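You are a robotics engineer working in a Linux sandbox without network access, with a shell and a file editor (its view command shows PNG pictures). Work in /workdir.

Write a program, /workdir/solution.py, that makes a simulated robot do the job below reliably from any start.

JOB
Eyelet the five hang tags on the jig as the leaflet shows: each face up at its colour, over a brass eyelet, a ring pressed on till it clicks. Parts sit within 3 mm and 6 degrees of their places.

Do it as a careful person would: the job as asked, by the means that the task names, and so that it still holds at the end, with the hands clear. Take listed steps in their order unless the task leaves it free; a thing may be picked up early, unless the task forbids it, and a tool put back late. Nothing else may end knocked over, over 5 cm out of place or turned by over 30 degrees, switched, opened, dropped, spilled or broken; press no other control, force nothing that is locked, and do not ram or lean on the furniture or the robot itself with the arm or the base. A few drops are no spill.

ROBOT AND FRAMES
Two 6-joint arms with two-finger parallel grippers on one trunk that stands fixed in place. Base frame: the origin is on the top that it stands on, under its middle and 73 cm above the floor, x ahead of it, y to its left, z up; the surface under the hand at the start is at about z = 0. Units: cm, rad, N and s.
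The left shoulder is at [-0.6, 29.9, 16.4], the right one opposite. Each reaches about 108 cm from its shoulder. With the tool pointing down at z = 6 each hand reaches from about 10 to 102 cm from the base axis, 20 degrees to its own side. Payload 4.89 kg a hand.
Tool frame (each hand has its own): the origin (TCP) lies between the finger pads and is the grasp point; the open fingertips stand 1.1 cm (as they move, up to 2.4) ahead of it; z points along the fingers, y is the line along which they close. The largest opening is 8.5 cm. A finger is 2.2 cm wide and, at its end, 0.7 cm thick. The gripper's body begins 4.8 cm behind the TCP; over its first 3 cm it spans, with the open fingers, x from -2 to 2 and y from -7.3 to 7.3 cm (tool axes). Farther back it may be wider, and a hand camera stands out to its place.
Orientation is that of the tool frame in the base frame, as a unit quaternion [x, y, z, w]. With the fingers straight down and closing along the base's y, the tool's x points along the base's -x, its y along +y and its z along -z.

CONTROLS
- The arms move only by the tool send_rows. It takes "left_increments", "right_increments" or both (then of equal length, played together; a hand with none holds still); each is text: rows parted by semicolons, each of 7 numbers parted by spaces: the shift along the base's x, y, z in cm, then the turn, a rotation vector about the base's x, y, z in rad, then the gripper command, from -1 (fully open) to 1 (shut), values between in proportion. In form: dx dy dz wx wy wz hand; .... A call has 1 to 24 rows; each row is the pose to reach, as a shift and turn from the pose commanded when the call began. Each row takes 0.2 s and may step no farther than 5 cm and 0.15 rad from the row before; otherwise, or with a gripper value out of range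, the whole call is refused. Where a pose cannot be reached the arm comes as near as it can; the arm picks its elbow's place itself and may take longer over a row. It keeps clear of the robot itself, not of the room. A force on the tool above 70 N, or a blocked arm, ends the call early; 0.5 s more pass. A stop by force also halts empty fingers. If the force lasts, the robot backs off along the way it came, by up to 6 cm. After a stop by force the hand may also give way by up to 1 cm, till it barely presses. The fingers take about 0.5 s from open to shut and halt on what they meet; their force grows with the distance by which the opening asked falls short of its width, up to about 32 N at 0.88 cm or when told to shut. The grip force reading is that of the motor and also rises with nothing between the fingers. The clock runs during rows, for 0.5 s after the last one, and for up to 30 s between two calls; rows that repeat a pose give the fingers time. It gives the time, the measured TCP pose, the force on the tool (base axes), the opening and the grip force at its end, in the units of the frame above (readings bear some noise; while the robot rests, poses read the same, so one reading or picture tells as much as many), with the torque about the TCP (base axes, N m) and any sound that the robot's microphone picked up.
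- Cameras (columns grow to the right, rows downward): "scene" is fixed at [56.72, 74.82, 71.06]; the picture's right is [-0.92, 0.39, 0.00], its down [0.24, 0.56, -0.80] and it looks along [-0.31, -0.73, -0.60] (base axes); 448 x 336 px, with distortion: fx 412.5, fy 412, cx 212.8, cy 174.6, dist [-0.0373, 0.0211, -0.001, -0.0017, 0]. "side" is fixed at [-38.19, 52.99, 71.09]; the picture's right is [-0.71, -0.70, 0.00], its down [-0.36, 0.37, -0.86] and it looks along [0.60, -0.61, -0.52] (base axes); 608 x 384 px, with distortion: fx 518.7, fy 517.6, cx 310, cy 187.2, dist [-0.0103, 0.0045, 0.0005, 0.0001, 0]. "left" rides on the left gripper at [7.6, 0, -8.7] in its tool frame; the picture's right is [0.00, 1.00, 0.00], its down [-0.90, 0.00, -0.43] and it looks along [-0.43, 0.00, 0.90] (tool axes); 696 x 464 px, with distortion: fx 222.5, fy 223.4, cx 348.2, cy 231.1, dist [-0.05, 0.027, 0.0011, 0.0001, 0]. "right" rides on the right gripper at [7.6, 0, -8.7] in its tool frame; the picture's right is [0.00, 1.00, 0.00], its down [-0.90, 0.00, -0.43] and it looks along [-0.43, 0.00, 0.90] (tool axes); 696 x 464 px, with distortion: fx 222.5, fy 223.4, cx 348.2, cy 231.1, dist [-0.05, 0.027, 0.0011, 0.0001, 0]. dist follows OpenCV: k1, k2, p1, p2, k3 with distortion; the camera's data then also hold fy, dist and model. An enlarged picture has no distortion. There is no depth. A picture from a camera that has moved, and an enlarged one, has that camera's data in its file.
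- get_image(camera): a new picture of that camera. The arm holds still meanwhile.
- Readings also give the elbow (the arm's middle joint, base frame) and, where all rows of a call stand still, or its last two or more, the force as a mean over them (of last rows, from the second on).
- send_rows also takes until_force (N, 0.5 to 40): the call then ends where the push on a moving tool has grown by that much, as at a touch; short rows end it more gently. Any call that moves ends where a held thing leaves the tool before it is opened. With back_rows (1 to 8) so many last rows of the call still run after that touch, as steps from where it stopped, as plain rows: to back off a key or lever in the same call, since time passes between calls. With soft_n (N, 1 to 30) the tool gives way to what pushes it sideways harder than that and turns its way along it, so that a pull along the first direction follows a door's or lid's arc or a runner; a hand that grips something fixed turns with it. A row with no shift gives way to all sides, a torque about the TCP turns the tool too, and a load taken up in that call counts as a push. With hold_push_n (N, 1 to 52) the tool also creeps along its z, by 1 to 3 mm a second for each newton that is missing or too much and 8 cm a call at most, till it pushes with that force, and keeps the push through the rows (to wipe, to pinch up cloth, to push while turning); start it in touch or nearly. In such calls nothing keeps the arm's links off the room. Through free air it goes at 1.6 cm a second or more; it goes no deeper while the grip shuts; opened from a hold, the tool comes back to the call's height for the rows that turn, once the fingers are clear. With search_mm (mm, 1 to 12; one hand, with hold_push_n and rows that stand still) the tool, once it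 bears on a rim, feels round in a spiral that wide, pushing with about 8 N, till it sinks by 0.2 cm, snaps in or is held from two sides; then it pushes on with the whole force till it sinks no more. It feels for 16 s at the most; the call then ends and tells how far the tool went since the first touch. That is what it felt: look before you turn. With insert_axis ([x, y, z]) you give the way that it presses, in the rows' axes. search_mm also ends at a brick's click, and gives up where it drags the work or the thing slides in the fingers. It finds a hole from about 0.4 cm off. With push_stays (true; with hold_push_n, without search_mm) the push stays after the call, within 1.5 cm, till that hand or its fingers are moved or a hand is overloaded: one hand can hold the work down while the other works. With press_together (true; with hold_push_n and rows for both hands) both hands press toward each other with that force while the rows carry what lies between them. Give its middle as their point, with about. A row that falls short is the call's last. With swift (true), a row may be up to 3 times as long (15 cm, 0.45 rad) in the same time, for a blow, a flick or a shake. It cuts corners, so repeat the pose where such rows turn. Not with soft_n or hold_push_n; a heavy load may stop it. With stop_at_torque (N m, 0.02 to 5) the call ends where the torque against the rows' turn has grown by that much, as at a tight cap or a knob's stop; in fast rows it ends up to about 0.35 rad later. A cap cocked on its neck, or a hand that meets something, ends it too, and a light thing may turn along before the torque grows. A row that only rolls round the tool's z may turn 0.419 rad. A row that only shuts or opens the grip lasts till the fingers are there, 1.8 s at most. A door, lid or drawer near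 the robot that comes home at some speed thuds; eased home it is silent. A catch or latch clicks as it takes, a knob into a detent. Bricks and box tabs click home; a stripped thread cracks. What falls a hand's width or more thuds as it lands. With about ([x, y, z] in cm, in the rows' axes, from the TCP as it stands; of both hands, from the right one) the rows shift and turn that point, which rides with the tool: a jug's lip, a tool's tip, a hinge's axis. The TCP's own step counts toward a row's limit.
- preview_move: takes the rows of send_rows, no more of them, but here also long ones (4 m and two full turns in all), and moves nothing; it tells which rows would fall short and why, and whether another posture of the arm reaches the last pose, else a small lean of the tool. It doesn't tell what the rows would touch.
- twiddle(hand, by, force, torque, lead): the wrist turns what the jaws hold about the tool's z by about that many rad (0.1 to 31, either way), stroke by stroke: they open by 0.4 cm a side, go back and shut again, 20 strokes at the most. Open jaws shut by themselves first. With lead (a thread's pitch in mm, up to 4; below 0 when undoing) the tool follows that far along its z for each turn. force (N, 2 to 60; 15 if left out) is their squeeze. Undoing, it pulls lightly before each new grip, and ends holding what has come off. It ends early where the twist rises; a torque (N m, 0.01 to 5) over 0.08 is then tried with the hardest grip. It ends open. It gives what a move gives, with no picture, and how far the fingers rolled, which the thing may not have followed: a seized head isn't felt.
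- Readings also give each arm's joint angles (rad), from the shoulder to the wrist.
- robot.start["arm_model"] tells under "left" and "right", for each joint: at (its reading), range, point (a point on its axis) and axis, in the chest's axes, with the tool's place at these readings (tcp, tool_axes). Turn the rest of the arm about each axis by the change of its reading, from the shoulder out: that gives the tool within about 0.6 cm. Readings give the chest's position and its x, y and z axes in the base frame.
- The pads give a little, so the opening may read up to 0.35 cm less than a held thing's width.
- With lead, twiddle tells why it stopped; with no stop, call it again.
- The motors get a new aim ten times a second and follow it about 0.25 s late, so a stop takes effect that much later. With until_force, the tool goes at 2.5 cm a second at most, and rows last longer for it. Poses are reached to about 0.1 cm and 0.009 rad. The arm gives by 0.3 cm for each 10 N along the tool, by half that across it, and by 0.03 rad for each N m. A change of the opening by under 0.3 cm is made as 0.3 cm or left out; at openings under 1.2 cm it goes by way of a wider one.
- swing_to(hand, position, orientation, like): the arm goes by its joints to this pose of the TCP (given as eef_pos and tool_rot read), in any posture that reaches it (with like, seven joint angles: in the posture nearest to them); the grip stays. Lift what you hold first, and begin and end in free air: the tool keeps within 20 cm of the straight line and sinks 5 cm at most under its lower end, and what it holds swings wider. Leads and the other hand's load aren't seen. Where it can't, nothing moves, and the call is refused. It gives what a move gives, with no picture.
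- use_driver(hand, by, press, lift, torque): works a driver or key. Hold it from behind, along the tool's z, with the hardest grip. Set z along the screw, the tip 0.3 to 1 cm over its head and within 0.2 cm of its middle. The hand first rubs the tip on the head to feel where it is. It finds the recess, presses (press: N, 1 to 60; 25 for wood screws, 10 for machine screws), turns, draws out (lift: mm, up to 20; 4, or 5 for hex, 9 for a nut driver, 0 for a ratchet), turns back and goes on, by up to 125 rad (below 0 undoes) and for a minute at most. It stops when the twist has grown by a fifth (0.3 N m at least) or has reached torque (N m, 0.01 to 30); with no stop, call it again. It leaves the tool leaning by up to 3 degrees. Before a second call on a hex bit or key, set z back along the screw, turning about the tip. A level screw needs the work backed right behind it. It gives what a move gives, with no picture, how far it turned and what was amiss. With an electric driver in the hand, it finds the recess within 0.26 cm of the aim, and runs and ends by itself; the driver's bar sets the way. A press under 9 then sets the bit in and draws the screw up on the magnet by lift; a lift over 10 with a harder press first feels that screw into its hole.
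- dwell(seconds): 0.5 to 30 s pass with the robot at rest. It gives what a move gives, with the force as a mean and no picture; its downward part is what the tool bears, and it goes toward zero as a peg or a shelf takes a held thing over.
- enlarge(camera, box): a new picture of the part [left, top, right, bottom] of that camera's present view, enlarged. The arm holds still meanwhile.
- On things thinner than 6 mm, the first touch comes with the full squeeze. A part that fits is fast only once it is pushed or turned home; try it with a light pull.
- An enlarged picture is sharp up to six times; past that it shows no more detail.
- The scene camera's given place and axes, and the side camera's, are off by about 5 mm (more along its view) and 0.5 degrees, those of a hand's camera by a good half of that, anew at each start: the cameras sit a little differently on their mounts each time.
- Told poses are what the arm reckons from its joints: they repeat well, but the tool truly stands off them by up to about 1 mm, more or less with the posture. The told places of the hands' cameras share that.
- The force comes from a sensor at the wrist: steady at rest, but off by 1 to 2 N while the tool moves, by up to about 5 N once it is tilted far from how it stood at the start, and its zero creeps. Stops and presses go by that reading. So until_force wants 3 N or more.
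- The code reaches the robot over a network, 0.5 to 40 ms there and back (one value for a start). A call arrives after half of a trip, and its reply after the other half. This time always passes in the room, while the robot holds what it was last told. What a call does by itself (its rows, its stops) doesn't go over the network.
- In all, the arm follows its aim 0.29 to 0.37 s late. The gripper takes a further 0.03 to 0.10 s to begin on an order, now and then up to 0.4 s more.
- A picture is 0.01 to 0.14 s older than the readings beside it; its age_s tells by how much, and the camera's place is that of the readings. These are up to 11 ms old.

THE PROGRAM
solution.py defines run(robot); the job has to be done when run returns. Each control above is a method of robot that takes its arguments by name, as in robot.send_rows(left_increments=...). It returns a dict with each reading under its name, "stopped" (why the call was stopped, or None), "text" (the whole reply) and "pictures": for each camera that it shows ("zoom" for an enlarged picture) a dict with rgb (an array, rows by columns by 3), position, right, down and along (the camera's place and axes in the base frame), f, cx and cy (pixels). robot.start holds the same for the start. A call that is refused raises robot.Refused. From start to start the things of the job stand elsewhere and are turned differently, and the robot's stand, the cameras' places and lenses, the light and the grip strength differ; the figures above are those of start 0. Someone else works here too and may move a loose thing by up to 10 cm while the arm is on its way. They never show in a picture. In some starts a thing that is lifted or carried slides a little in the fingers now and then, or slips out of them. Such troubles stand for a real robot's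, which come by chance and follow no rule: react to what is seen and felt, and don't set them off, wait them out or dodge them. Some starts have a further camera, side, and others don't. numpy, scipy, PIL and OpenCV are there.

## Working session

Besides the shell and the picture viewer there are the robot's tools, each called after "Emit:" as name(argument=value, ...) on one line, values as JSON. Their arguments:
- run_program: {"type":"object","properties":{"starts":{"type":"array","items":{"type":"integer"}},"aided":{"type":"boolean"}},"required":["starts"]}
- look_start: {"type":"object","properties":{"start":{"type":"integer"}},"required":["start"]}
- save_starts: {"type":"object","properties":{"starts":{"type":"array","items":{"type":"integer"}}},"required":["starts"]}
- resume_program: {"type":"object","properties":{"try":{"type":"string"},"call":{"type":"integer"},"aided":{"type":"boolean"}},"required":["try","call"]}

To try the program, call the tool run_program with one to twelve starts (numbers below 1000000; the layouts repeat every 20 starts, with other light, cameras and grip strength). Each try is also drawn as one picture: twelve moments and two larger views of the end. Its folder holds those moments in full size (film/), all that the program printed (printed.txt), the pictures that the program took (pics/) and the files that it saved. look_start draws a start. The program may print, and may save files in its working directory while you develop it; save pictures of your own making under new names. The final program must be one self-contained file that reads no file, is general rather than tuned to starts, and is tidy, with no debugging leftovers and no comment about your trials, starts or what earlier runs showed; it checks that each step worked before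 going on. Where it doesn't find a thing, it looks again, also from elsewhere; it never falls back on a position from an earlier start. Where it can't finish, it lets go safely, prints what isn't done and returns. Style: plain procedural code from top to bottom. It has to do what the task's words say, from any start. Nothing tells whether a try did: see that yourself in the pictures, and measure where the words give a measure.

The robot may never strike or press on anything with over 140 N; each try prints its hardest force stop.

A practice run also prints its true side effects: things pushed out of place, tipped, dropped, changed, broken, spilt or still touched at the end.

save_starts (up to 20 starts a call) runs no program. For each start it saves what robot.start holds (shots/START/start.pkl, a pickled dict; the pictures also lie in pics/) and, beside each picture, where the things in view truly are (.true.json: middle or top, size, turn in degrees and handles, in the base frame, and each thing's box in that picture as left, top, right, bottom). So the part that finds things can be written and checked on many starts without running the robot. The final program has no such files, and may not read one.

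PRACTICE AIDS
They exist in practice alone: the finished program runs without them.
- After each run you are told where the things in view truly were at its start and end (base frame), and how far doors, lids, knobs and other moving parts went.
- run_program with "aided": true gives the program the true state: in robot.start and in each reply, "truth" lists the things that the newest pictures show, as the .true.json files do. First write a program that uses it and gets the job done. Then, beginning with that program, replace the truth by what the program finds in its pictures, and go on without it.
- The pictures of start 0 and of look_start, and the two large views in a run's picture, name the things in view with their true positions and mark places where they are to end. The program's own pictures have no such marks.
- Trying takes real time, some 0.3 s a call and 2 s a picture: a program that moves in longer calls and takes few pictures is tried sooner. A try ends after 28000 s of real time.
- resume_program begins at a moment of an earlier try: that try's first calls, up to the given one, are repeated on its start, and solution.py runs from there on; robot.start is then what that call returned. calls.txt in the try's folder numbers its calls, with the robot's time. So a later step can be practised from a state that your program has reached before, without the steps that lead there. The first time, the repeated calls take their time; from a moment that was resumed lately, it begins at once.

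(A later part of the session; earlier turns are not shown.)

Emit:
run_program(starts=[400,401,402,403,404,405,406,407,408,409])

```text
start 400: the program ran to its end; ended at 649 s after 486 calls; force stops 0; side effects: none; picture: runs/033_start400/film.png
truly, at the start (base frame, cm): eyelet jig middle [26.7, 0.7, 2.3], turned 41.0 degrees; brass eyelet middle [23.8, -18.6, 1.2], turned 43.0 degrees; red hang tag middle [23.8, 28.2, 1.6], turned -87.0 degrees; brass eyelet middle [16.3, -23.6, 1.2], turned 29.0 degrees; yellow hang tag middle [36.8, 21.0, 1.6], turned -92.0 degrees; brass eyelet middle [17.2, -36.1, 1.2], turned 40.0 degrees; green hang tag middle [23.8, 35.4, 1.6], turned -88.0 degrees; brass eyelet middle [26.3, -22.5, 1.2], turned -90.0 degrees; blue hang tag middle [23.8, 21.0, 1.6], turned -93.0 degrees; brass eyelet middle [26.6, -32.7, 1.2], turned -49.0 degrees; white hang tag middle [36.8, 28.2, 1.6], turned -89.0 degrees; black snap ring middle [29.9, -18.4, 1.1], turned 82.0 degrees; black snap ring middle [32.3, -28.0, 1.1], turned -90.0 degrees; black snap ring middle [32.7, -39.4, 1.1], turned -7.0 degrees; black snap ring middle [41.6, -21.8, 1.1], turned -16.0 degrees; black snap ring middle [42.2, -29.4, 1.1], turned -73.0 degrees
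truly, at the end (base frame, cm): eyelet jig middle [26.7, 0.7, 2.3], turned 41.0 degrees; brass eyelet middle [24.1, 3.6, 3.6], turned 86.0 degrees; red hang tag middle [16.8, -7.4, 3.3], turned 42.0 degrees; brass eyelet middle [19.4, -0.6, 3.6], turned 70.0 degrees; yellow hang tag middle [21.6, -3.2, 3.3], turned 41.0 degrees; brass eyelet middle [14.5, -4.8, 3.6], turned 126.0 degrees; green hang tag middle [26.4, 1.1, 3.3], turned 41.0 degrees; brass eyelet middle [33.9, 11.9, 3.6], turned -72.0 degrees; blue hang tag middle [31.3, 5.1, 3.3], turned 41.0 degrees; brass eyelet middle [29.0, 7.8, 3.6], turned 18.0 degrees; white hang tag middle [36.2, 9.3, 3.3], turned 41.0 degrees; black snap ring middle [19.4, -0.6, 3.9], turned 123.0 degrees; black snap ring middle [29.0, 7.8, 3.9], turned -49.0 degrees; black snap ring middle [14.5, -4.8, 3.9], turned 78.0 degrees; black snap ring middle [24.1, 3.6, 3.9], turned 26.0 degrees; black snap ring middle [33.9, 11.9, 3.9], turned -32.0 degrees

start 401: the program ran to its end; ended at 595 s after 456 calls; force stops 0; side effects: none; picture: runs/033_start401/film.png
truly, at the start (base frame, cm): eyelet jig middle [24.5, 0.5, 2.1], turned 8.0 degrees; brass eyelet middle [10.1, -21.6, 0.6], turned 69.0 degrees; red hang tag middle [23.8, 28.2, 1.6], turned -87.0 degrees; brass eyelet middle [0.1, -25.2, 0.6], turned -137.0 degrees; yellow hang tag middle [36.8, 21.0, 1.6], turned -92.0 degrees; brass eyelet middle [24.2, -34.6, 1.2], turned -7.0 degrees; green hang tag middle [23.8, 35.4, 1.6], turned -88.0 degrees; brass eyelet middle [26.3, -22.5, 1.2], turned -90.0 degrees; blue hang tag middle [23.8, 21.0, 1.6], turned -93.0 degrees; brass eyelet middle [27.0, -29.0, 1.2], turned 87.0 degrees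; white hang tag middle [36.8, 28.2, 1.6], turned -89.0 degrees; black snap ring middle [32.3, -22.5, 1.1], turned -90.0 degrees; black snap ring middle [32.3, -28.0, 1.1], turned -90.0 degrees; black snap ring middle [30.3, -35.4, 1.1], turned 73.0 degrees; black snap ring middle [39.9, -20.7, 1.1], turned -166.0 degrees; black snap ring middle [39.9, -31.5, 1.1], turned -87.0 degrees
truly, at the end (base frame, cm): eyelet jig middle [24.5, 0.5, 2.1], turned 8.0 degrees; brass eyelet middle [17.7, 3.4, 3.4], turned 76.0 degrees; red hang tag middle [11.8, -0.8, 3.1], turned 9.0 degrees; brass eyelet middle [11.3, 2.5, 3.4], turned -173.0 degrees; yellow hang tag middle [18.1, 0.1, 3.1], turned 8.0 degrees; brass eyelet middle [24.0, 4.3, 3.5], turned 46.0 degrees; green hang tag middle [24.5, 1.0, 3.2], turned 8.0 degrees; brass eyelet middle [36.7, 6.1, 3.6], turned -59.0 degrees; blue hang tag middle [30.8, 1.8, 3.2], turned 9.0 degrees; brass eyelet middle [30.3, 5.2, 3.5], turned 140.0 degrees; white hang tag middle [37.1, 2.8, 3.3], turned 9.0 degrees; black snap ring middle [17.7, 3.4, 3.7], turned -59.0 degrees; black snap ring middle [36.7, 6.1, 3.9], turned -37.0 degrees; black snap ring middle [11.3, 2.5, 3.6], turned 172.0 degrees; black snap ring middle [24.0, 4.3, 3.7], turned -136.0 degrees; black snap ring middle [30.3, 5.2, 3.8], turned -33.0 degrees

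start 402: the program ran to its end; ended at 596 s after 479 calls; force stops 0; side effects: none; picture: runs/033_start402/film.png
truly, at the start (base frame, cm): eyelet jig middle [28.9, 6.9, 2.2], turned 144.0 degrees; brass eyelet middle [21.4, -18.3, 1.2], turned -18.0 degrees; red hang tag middle [28.8, 33.2, 1.6], turned -87.0 degrees; brass eyelet middle [15.9, -16.9, 0.6], turned -100.0 degrees; yellow hang tag middle [41.8, 26.0, 1.6], turned -92.0 degrees; brass eyelet middle [23.2, -32.3, 1.2], turned 44.0 degrees; green hang tag middle [28.8, 40.4, 1.6], turned -88.0 degrees; brass eyelet middle [27.4, -17.2, 1.2], turned -143.0 degrees; blue hang tag middle [28.8, 26.0, 1.6], turned -93.0 degrees; brass eyelet middle [31.3, -23.0, 1.2], turned -90.0 degrees; white hang tag middle [41.8, 33.2, 1.6], turned -89.0 degrees; black snap ring middle [34.9, -15.4, 1.1], turned 70.0 degrees; black snap ring middle [36.0, -22.8, 1.1], turned -90.0 degrees; black snap ring middle [33.4, -31.5, 1.1], turned 174.0 degrees; black snap ring middle [42.6, -16.1, 1.1], turned 171.0 degrees; black snap ring middle [43.6, -26.2, 1.1], turned 14.0 degrees
truly, at the end (base frame, cm): eyelet jig middle [28.9, 6.9, 2.2], turned 144.0 degrees; brass eyelet middle [31.9, 0.1, 3.6], turned 12.0 degrees; red hang tag middle [39.1, -0.9, 3.3], turned 143.0 degrees; brass eyelet middle [37.0, -3.7, 3.6], turned -125.0 degrees; yellow hang tag middle [33.9, 2.8, 3.3], turned 144.0 degrees; brass eyelet middle [21.5, 7.7, 3.4], turned 97.0 degrees; green hang tag middle [28.7, 6.6, 3.2], turned 143.0 degrees; brass eyelet middle [26.6, 3.9, 3.5], turned -103.0 degrees; blue hang tag middle [23.6, 10.4, 3.1], turned 144.0 degrees; brass eyelet middle [16.4, 11.5, 3.4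], turned -36.0 degrees; white hang tag middle [18.5, 14.2, 3.1], turned 144.0 degrees; black snap ring middle [26.6, 3.9, 3.7], turned 101.0 degrees; black snap ring middle [21.5, 7.7, 3.7], turned -36.0 degrees; black snap ring middle [37.0, -3.7, 3.9], turned -155.0 degrees; black snap ring middle [31.9, 0.1, 3.8], turned 178.0 degrees; black snap ring middle [16.4, 11.5, 3.6], turned 90.0 degrees

start 403: the program ran to its end; ended at 642 s after 486 calls; force stops 0; side effects: none; picture: runs/033_start403/film.png
truly, at the start (base frame, cm): eyelet jig middle [27.2, 4.5, 2.1], turned 146.0 degrees; brass eyelet middle [23.2, -17.4, 1.2], turned -20.0 degrees; red hang tag middle [28.8, 33.2, 1.6], turned -87.0 degrees; brass eyelet middle [15.0, -14.9, 0.6], turned 124.0 degrees; yellow hang tag middle [41.8, 26.0, 1.6], turned -92.0 degrees; brass eyelet middle [24.3, -30.2, 1.2], turned -99.0 degrees; green hang tag middle [28.8, 40.4, 1.6], turned -88.0 degrees; brass eyelet middle [31.3, -17.5, 1.2], turned -90.0 degrees; blue hang tag middle [28.8, 26.0, 1.6], turned -93.0 degrees; brass eyelet middle [29.2, -24.8, 1.2], turned 162.0 degrees; white hang tag middle [41.8, 33.2, 1.6], turned -89.0 degrees; black snap ring middle [37.3, -17.5, 1.1], turned -90.0 degrees; black snap ring middle [37.3, -23.0, 1.1], turned -90.0 degrees; black snap ring middle [36.2, -36.9, 0.8], turned 119.0 degrees; black snap ring middle [42.8, -17.5, 1.1], turned -90.0 degrees; black snap ring middle [43.2, -23.9, 1.1], turned -100.0 degrees
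truly, at the end (base frame, cm): eyelet jig middle [27.2, 4.5, 2.1], turned 146.0 degrees; brass eyelet middle [25.0, 1.4, 3.5], turned 14.0 degrees; red hang tag middle [37.5, -2.9, 3.3], turned 146.0 degrees; brass eyelet middle [35.7, -5.8, 3.6], turned 112.0 degrees; yellow hang tag middle [32.2, 0.7, 3.2], turned 146.0 degrees; brass eyelet middle [19.8, 5.0, 3.4], turned -65.0 degrees; green hang tag middle [26.9, 4.2, 3.2], turned 146.0 degrees; brass eyelet middle [30.4, -2.2, 3.5], turned -79.0 degrees; blue hang tag middle [21.7, 7.9, 3.1], turned 146.0 degrees; brass eyelet middle [14.5, 8.5, 3.3], turned -142.0 degrees; white hang tag middle [16.4, 11.4, 3.0], turned 146.0 degrees; black snap ring middle [25.0, 1.4, 3.7], turned -57.0 degrees; black snap ring middle [35.7, -5.8, 3.9], turned -56.0 degrees; black snap ring middle [30.4, -2.2, 3.8], turned -98.0 degrees; black snap ring middle [19.8, 5.0, 3.6], turned -12.0 degrees; black snap ring middle [14.5, 8.5, 3.6], turned -11.0 degrees

start 404: the program ran to its end; ended at 580 s after 452 calls; force stops 0; side effects: none; picture: runs/033_start404/film.png
truly, at the start (base frame, cm): eyelet jig middle [29.6, 9.0, 2.3], turned -90.0 degrees; brass eyelet middle [12.9, -8.3, 0.6], turned -155.0 degrees; red hang tag middle [28.8, 38.2, 1.6], turned -87.0 degrees; brass eyelet middle [20.3, -21.2, 1.0], turned 144.0 degrees; yellow hang tag middle [41.8, 31.0, 1.6], turned -92.0 degrees; brass eyelet middle [29.7, -27.4, 1.2], turned -95.0 degrees; green hang tag middle [28.8, 45.4, 1.6], turned -88.0 degrees; brass eyelet middle [31.3, -12.5, 1.2], turned -90.0 degrees; blue hang tag middle [28.8, 31.0, 1.6], turned -93.0 degrees; brass eyelet middle [31.3, -18.0, 1.2], turned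 -90.0 degrees; white hang tag middle [41.8, 38.2, 1.6], turned -89.0 degrees; black snap ring middle [37.3, -12.5, 1.1], turned -90.0 degrees; black snap ring middle [37.3, -18.0, 1.1], turned -90.0 degrees; black snap ring middle [35.4, -22.8, 1.1], turned -69.0 degrees; black snap ring middle [42.3, -5.1, 1.1], turned -124.0 degrees; black snap ring middle [45.2, -15.1, 1.1], turned 76.0 degrees
truly, at the end (base frame, cm): eyelet jig middle [29.6, 9.0, 2.3], turned -90.0 degrees; brass eyelet middle [33.4, 21.9, 3.6], turned -155.0 degrees; red hang tag middle [30.1, 21.9, 3.3], turned -90.0 degrees; brass eyelet middle [33.4, 15.4, 3.6], turned 169.0 degrees; yellow hang tag middle [30.0, 15.4, 3.3], turned -90.0 degrees; brass eyelet middle [33.5, -3.8, 3.6], turned -51.0 degrees; green hang tag middle [30.1, 9.0, 3.3], turned -90.0 degrees; brass eyelet middle [33.5, 9.0, 3.6], turned -68.0 degrees; blue hang tag middle [30.1, 2.6, 3.3], turned -90.0 degrees; brass eyelet middle [33.5, 2.6, 3.6], turned -68.0 degrees; white hang tag middle [30.1, -3.8, 3.3], turned -90.0 degrees; black snap ring middle [33.5, 9.0, 3.9], turned -66.0 degrees; black snap ring middle [33.4, 15.4, 3.9], turned -67.0 degrees; black snap ring middle [33.4, 21.9, 3.9], turned -63.0 degrees; black snap ring middle [33.5, -3.8, 3.9], turned -101.0 degrees; black snap ring middle [33.5, 2.6, 3.9], turned 99.0 degrees

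start 405: the program ran to its end; ended at 611 s after 478 calls; force stops 0; side effects: none; picture: runs/033_start405/film.png
truly, at the start (base frame, cm): eyelet jig middle [28.8, 8.2, 2.1], turned -179.0 degrees; brass eyelet middle [26.0, -9.9, 1.2], turned -111.0 degrees; red hang tag middle [28.8, 38.2, 1.6], turned -87.0 degrees; brass eyelet middle [25.8, -18.0, 1.2], turned -90.0 degrees; yellow hang tag middle [41.8, 31.0, 1.6], turned -92.0 degrees; brass eyelet middle [27.5, -25.2, 1.2], turned 145.0 degrees; green hang tag middle [28.8, 45.4, 1.6], turned -88.0 degrees; brass eyelet middle [31.3, -12.5, 1.2], turned -90.0 degrees; blue hang tag middle [28.8, 31.0, 1.6], turned -93.0 degrees; brass eyelet middle [30.8, -16.9, 1.2], turned 25.0 degrees; white hang tag middle [41.8, 38.2, 1.6], turned -89.0 degrees; black snap ring middle [36.7, -14.2, 1.1], turned -117.0 degrees; black snap ring middle [37.2, -19.6, 1.1], turned 22.0 degrees; black snap ring middle [37.3, -23.5, 1.1], turned -90.0 degrees; black snap ring middle [43.5, -5.7, 1.1], turned 97.0 degrees; black snap ring middle [47.9, -17.4, 1.1], turned 3.0 degrees
truly, at the end (base frame, cm): eyelet jig middle [28.8, 8.2, 2.1], turned -179.0 degrees; brass eyelet middle [35.2, 4.5, 3.5], turned -110.0 degrees; red hang tag middle [41.6, 8.1, 3.3], turned -179.0 degrees; brass eyelet middle [22.5, 4.3, 3.4], turned -69.0 degrees; yellow hang tag middle [35.2, 7.9, 3.2], turned -179.0 degrees; brass eyelet middle [16.1, 4.2, 3.4], turned -145.0 degrees; green hang tag middle [28.9, 7.8, 3.2], turned -179.0 degrees; brass eyelet middle [41.7, 4.7, 3.6], turned -65.0 degrees; blue hang tag middle [22.4, 7.6, 3.1], turned -179.0 degrees; brass eyelet middle [28.9, 4.4, 3.5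], turned 50.0 degrees; white hang tag middle [16.1, 7.5, 3.0], turned -179.0 degrees; black snap ring middle [28.9, 4.4, 3.7], turned -94.0 degrees; black snap ring middle [41.7, 4.7, 3.9], turned 1.0 degrees; black snap ring middle [35.2, 4.5, 3.8], turned -43.0 degrees; black snap ring middle [16.1, 4.2, 3.6], turned 144.0 degrees; black snap ring middle [22.5, 4.3, 3.7], turned 27.0 degrees

start 406: the program ran to its end; ended at 576 s after 462 calls; force stops 0; side effects: none; picture: runs/033_start406/film.png
truly, at the start (base frame, cm): eyelet jig middle [24.6, -1.0, 2.3], turned -90.0 degrees; brass eyelet middle [15.4, -22.5, 1.1], turned 86.0 degrees; red hang tag middle [23.8, 28.2, 1.6], turned -87.0 degrees; brass eyelet middle [3.7, -22.2, 0.6], turned 167.0 degrees; yellow hang tag middle [36.8, 21.0, 1.6], turned -92.0 degrees; brass eyelet middle [16.3, -34.6, 1.2], turned 119.0 degrees; green hang tag middle [23.8, 35.4, 1.6], turned -88.0 degrees; brass eyelet middle [26.3, -22.5, 1.2], turned -90.0 degrees; blue hang tag middle [23.8, 21.0, 1.6], turned -93.0 degrees; brass eyelet middle [26.3, -28.0, 1.2], turned -90.0 degrees; white hang tag middle [36.8, 28.2, 1.6], turned -89.0 degrees; black snap ring middle [32.3, -22.5, 1.1], turned -90.0 degrees; black snap ring middle [31.4, -28.8, 1.1], turned -73.0 degrees; black snap ring middle [31.8, -37.6, 1.1], turned -10.0 degrees; black snap ring middle [40.4, -20.5, 1.1], turned -123.0 degrees; black snap ring middle [38.1, -31.6, 1.1], turned 170.0 degrees
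truly, at the end (base frame, cm): eyelet jig middle [24.6, -1.0, 2.3], turned -90.0 degrees; brass eyelet middle [28.4, 5.4, 3.6], turned 85.0 degrees; red hang tag middle [25.0, 11.8, 3.3], turned -90.0 degrees; brass eyelet middle [28.5, -1.0, 3.6], turned 145.0 degrees; yellow hang tag middle [25.0, 5.4, 3.3], turned -90.0 degrees; brass eyelet middle [28.4, 11.8, 3.6], turned 142.0 degrees; green hang tag middle [25.1, -1.1, 3.3], turned -90.0 degrees; brass eyelet middle [28.4, -7.4, 3.6], turned -67.0 degrees; blue hang tag middle [25.1, -7.4, 3.3], turned -90.0 degrees; brass eyelet middle [28.4, -13.8, 3.6], turned -67.0 degrees; white hang tag middle [25.1, -13.7, 3.3], turned -90.0 degrees; black snap ring middle [28.5, -1.0, 3.9], turned -66.0 degrees; black snap ring middle [28.4, -13.8, 3.9], turned -50.0 degrees; black snap ring middle [28.4, 11.8, 3.9], turned 57.0 degrees; black snap ring middle [28.4, -7.4, 3.9], turned -100.0 degrees; black snap ring middle [28.4, 5.4, 3.9], turned -145.0 degrees

start 407: the program ran to its end; ended at 606 s after 521 calls; force stops 0; side effects: none; picture: runs/033_start407/film.png
truly, at the start (base frame, cm): eyelet jig middle [24.3, -8.4, 2.1], turned 174.0 degrees; brass eyelet middle [10.4, -19.5, 0.6], turned -89.0 degrees; red hang tag middle [23.8, 28.2, 1.6], turned -87.0 degrees; brass eyelet middle [8.8, -29.5, 0.6], turned 117.0 degrees; yellow hang tag middle [36.8, 21.0, 1.6], turned -92.0 degrees; brass eyelet middle [4.6, -29.6, 0.6], turned 92.0 degrees; green hang tag middle [23.8, 35.4, 1.6], turned -88.0 degrees; brass eyelet middle [26.3, -22.5, 1.2], turned -90.0 degrees; blue hang tag middle [23.8, 21.0, 1.6], turned -93.0 degrees; brass eyelet middle [26.3, -28.0,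 1.2], turned -90.0 degrees; white hang tag middle [36.8, 28.2, 1.6], turned -89.0 degrees; black snap ring middle [30.4, -22.5, 1.1], turned 150.0 degrees; black snap ring middle [31.0, -29.1, 1.1], turned 125.0 degrees; black snap ring middle [32.0, -35.9, 1.1], turned 91.0 degrees; black snap ring middle [40.7, -20.5, 1.1], turned 33.0 degrees; black snap ring middle [36.7, -27.0, 1.1], turned 86.0 degrees
truly, at the end (base frame, cm): eyelet jig middle [24.3, -8.4, 2.1], turned 174.0 degrees; brass eyelet middle [23.9, -12.2, 3.5], turned -95.0 degrees; red hang tag middle [37.0, -10.3, 3.3], turned 174.0 degrees; brass eyelet middle [30.2, -12.9, 3.5], turned 87.0 degrees; yellow hang tag middle [30.6, -9.5, 3.2], turned 174.0 degrees; brass eyelet middle [36.6, -13.6, 3.6], turned 39.0 degrees; green hang tag middle [24.3, -8.9, 3.2], turned 173.0 degrees; brass eyelet middle [17.6, -11.5, 3.4], turned -74.0 degrees; blue hang tag middle [18.0, -8.2, 3.1], turned 174.0 degrees; brass eyelet middle [11.1, -10.8, 3.4], turned -29.0 degrees; white hang tag middle [11.6, -7.5, 3.1], turned 173.0 degrees; black snap ring middle [36.6, -13.6, 3.9], turned -177.0 degrees; black snap ring middle [11.1, -10.8, 3.6], turned -174.0 degrees; black snap ring middle [30.2, -12.9, 3.8], turned 151.0 degrees; black snap ring middle [23.9, -12.2, 3.7], turned 48.0 degrees; black snap ring middle [17.6, -11.5, 3.7], turned 125.0 degrees

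start 408: the program ran to its end; ended at 559 s after 451 calls; force stops 0; side effects: none; picture: runs/033_start408/film.png
truly, at the start (base frame, cm): eyelet jig middle [24.6, -1.0, 2.3], turned -90.0 degrees; brass eyelet middle [16.0, -21.5, 1.2], turned -46.0 degrees; red hang tag middle [23.8, 28.2, 1.6], turned -87.0 degrees; brass eyelet middle [4.2, -20.6, 0.6], turned -17.0 degrees; yellow hang tag middle [36.8, 21.0, 1.6], turned -92.0 degrees; brass eyelet middle [14.8, -32.2, 0.9], turned -86.0 degrees; green hang tag middle [23.8, 35.4, 1.6], turned -88.0 degrees; brass eyelet middle [26.3, -22.5, 1.2], turned -90.0 degrees; blue hang tag middle [23.8, 21.0, 1.6], turned -93.0 degrees; brass eyelet middle [26.3, -28.0, 1.2], turned -90.0 degrees; white hang tag middle [36.8, 28.2, 1.6], turned -89.0 degrees; black snap ring middle [32.3, -22.5, 1.1], turned -90.0 degrees; black snap ring middle [32.3, -28.0, 1.1], turned -90.0 degrees; black snap ring middle [27.9, -36.8, 1.1], turned -28.0 degrees; black snap ring middle [41.4, -19.6, 1.1], turned -46.0 degrees; black snap ring middle [37.8, -30.3, 1.1], turned -76.0 degrees
truly, at the end (base frame, cm): eyelet jig middle [24.6, -1.0, 2.3], turned -90.0 degrees; brass eyelet middle [28.4, -1.0, 3.6], turned -23.0 degrees; red hang tag middle [25.0, 11.8, 3.3], turned -90.0 degrees; brass eyelet middle [28.4, 5.4, 3.6], turned -65.0 degrees; yellow hang tag middle [25.0, 5.4, 3.3], turned -90.0 degrees; brass eyelet middle [28.4, 11.7, 3.6], turned -87.0 degrees; green hang tag middle [25.1, -1.1, 3.3], turned -90.0 degrees; brass eyelet middle [28.5, -7.4, 3.6], turned -67.0 degrees; blue hang tag middle [25.1, -7.3, 3.3], turned -90.0 degrees; brass eyelet middle [28.5, -13.8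, 3.6], turned -68.0 degrees; white hang tag middle [25.1, -13.7, 3.3], turned -90.0 degrees; black snap ring middle [28.4, -1.0, 3.9], turned -67.0 degrees; black snap ring middle [28.5, -13.8, 3.9], turned -67.0 degrees; black snap ring middle [28.4, 11.7, 3.9], turned 41.0 degrees; black snap ring middle [28.5, -7.4, 3.9], turned -24.0 degrees; black snap ring middle [28.4, 5.4, 3.9], turned -31.0 degrees

start 409: the program ran to its end; ended at 580 s after 450 calls; force stops 0; side effects: none; picture: runs/033_start409/film.png
truly, at the start (base frame, cm): eyelet jig middle [27.3, -11.0, 2.1], turned -26.0 degrees; brass eyelet middle [25.7, -34.1, 1.2], turned -93.0 degrees; red hang tag middle [28.8, 18.2, 1.6], turned -87.0 degrees; brass eyelet middle [21.4, -38.5, 1.2], turned -98.0 degrees; yellow hang tag middle [41.8, 11.0, 1.6], turned -92.0 degrees; brass eyelet middle [22.7, -56.8, 0.6], turned -57.0 degrees; green hang tag middle [28.8, 25.4, 1.6], turned -88.0 degrees; brass eyelet middle [31.3, -32.5, 1.2], turned -90.0 degrees; blue hang tag middle [28.8, 11.0, 1.6], turned -93.0 degrees; brass eyelet middle [32.2, -41.1, 1.2], turned 65.0 degrees; white hang tag middle [41.8, 18.2, 1.6], turned -89.0 degrees; black snap ring middle [37.3, -32.5, 1.1], turned -90.0 degrees; black snap ring middle [37.3, -38.0, 1.1], turned -90.0 degrees; black snap ring middle [35.1, -46.6, 1.1], turned 89.0 degrees; black snap ring middle [41.5, -29.4, 1.1], turned -146.0 degrees; black snap ring middle [43.7, -36.8, 1.1], turned -163.0 degrees
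truly, at the end (base frame, cm): eyelet jig middle [27.3, -11.0, 2.1], turned -26.0 degrees; brass eyelet middle [34.7, -10.4, 3.6], turned -29.0 degrees; red hang tag middle [15.9, -5.0, 3.0], turned -26.0 degrees; brass eyelet middle [17.5, -1.9, 3.4], turned -35.0 degrees; yellow hang tag middle [21.7, -7.8, 3.1], turned -26.0 degrees; brass eyelet middle [29.0, -7.6, 3.5], turned 52.0 degrees; green hang tag middle [27.4, -10.7, 3.2], turned -26.0 degrees; brass eyelet middle [40.4, -13.2, 3.6], turned -71.0 degrees; blue hang tag middle [33.1, -13.5, 3.2], turned -26.0 degrees; brass eyelet middle [23.2, -4.7, 3.4], turned 129.0 degrees; white hang tag middle [38.9, -16.2, 3.3], turned -26.0 degrees; black snap ring middle [17.5, -1.9, 3.6], turned -35.0 degrees; black snap ring middle [23.2, -4.7, 3.7], turned -26.0 degrees; black snap ring middle [34.7, -10.4, 3.8], turned 176.0 degrees; black snap ring middle [29.0, -7.6, 3.8], turned -103.0 degrees; black snap ring middle [40.4, -13.2, 3.9], turned -123.0 degrees
```

```bash
cd /workdir; for d in runs/033_start40*; do echo "$d: $(wc -c < $d/printed.txt) bytes printed; snaps: $(grep -c -i snap $d/calls.txt)"; done; ls runs/033_start407; head -5 runs/033_start407/calls.txt; grep -i -E 'left the tool|stopped|force' runs/033_start407/calls.txt | head
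```

```text
runs/033_start400: 0 bytes printed; snaps: 0
runs/033_start401: 0 bytes printed; snaps: 0
runs/033_start402: 0 bytes printed; snaps: 0
runs/033_start403: 0 bytes printed; snaps: 0
runs/033_start404: 0 bytes printed; snaps: 0
runs/033_start405: 0 bytes printed; snaps: 0
runs/033_start406: 0 bytes printed; snaps: 0
runs/033_start407: 0 bytes printed; snaps: 0
runs/033_start408: 0 bytes printed; snaps: 0
runs/033_start409: 0 bytes printed; snaps: 0
calls.txt
film
film.png
pics
printed.txt
solution.py
1 1.9 s send_rows
2 3.8 s send_rows
3 3.8 s preview_move
4 6.7 s send_rows
5 6.7 s preview_move
```

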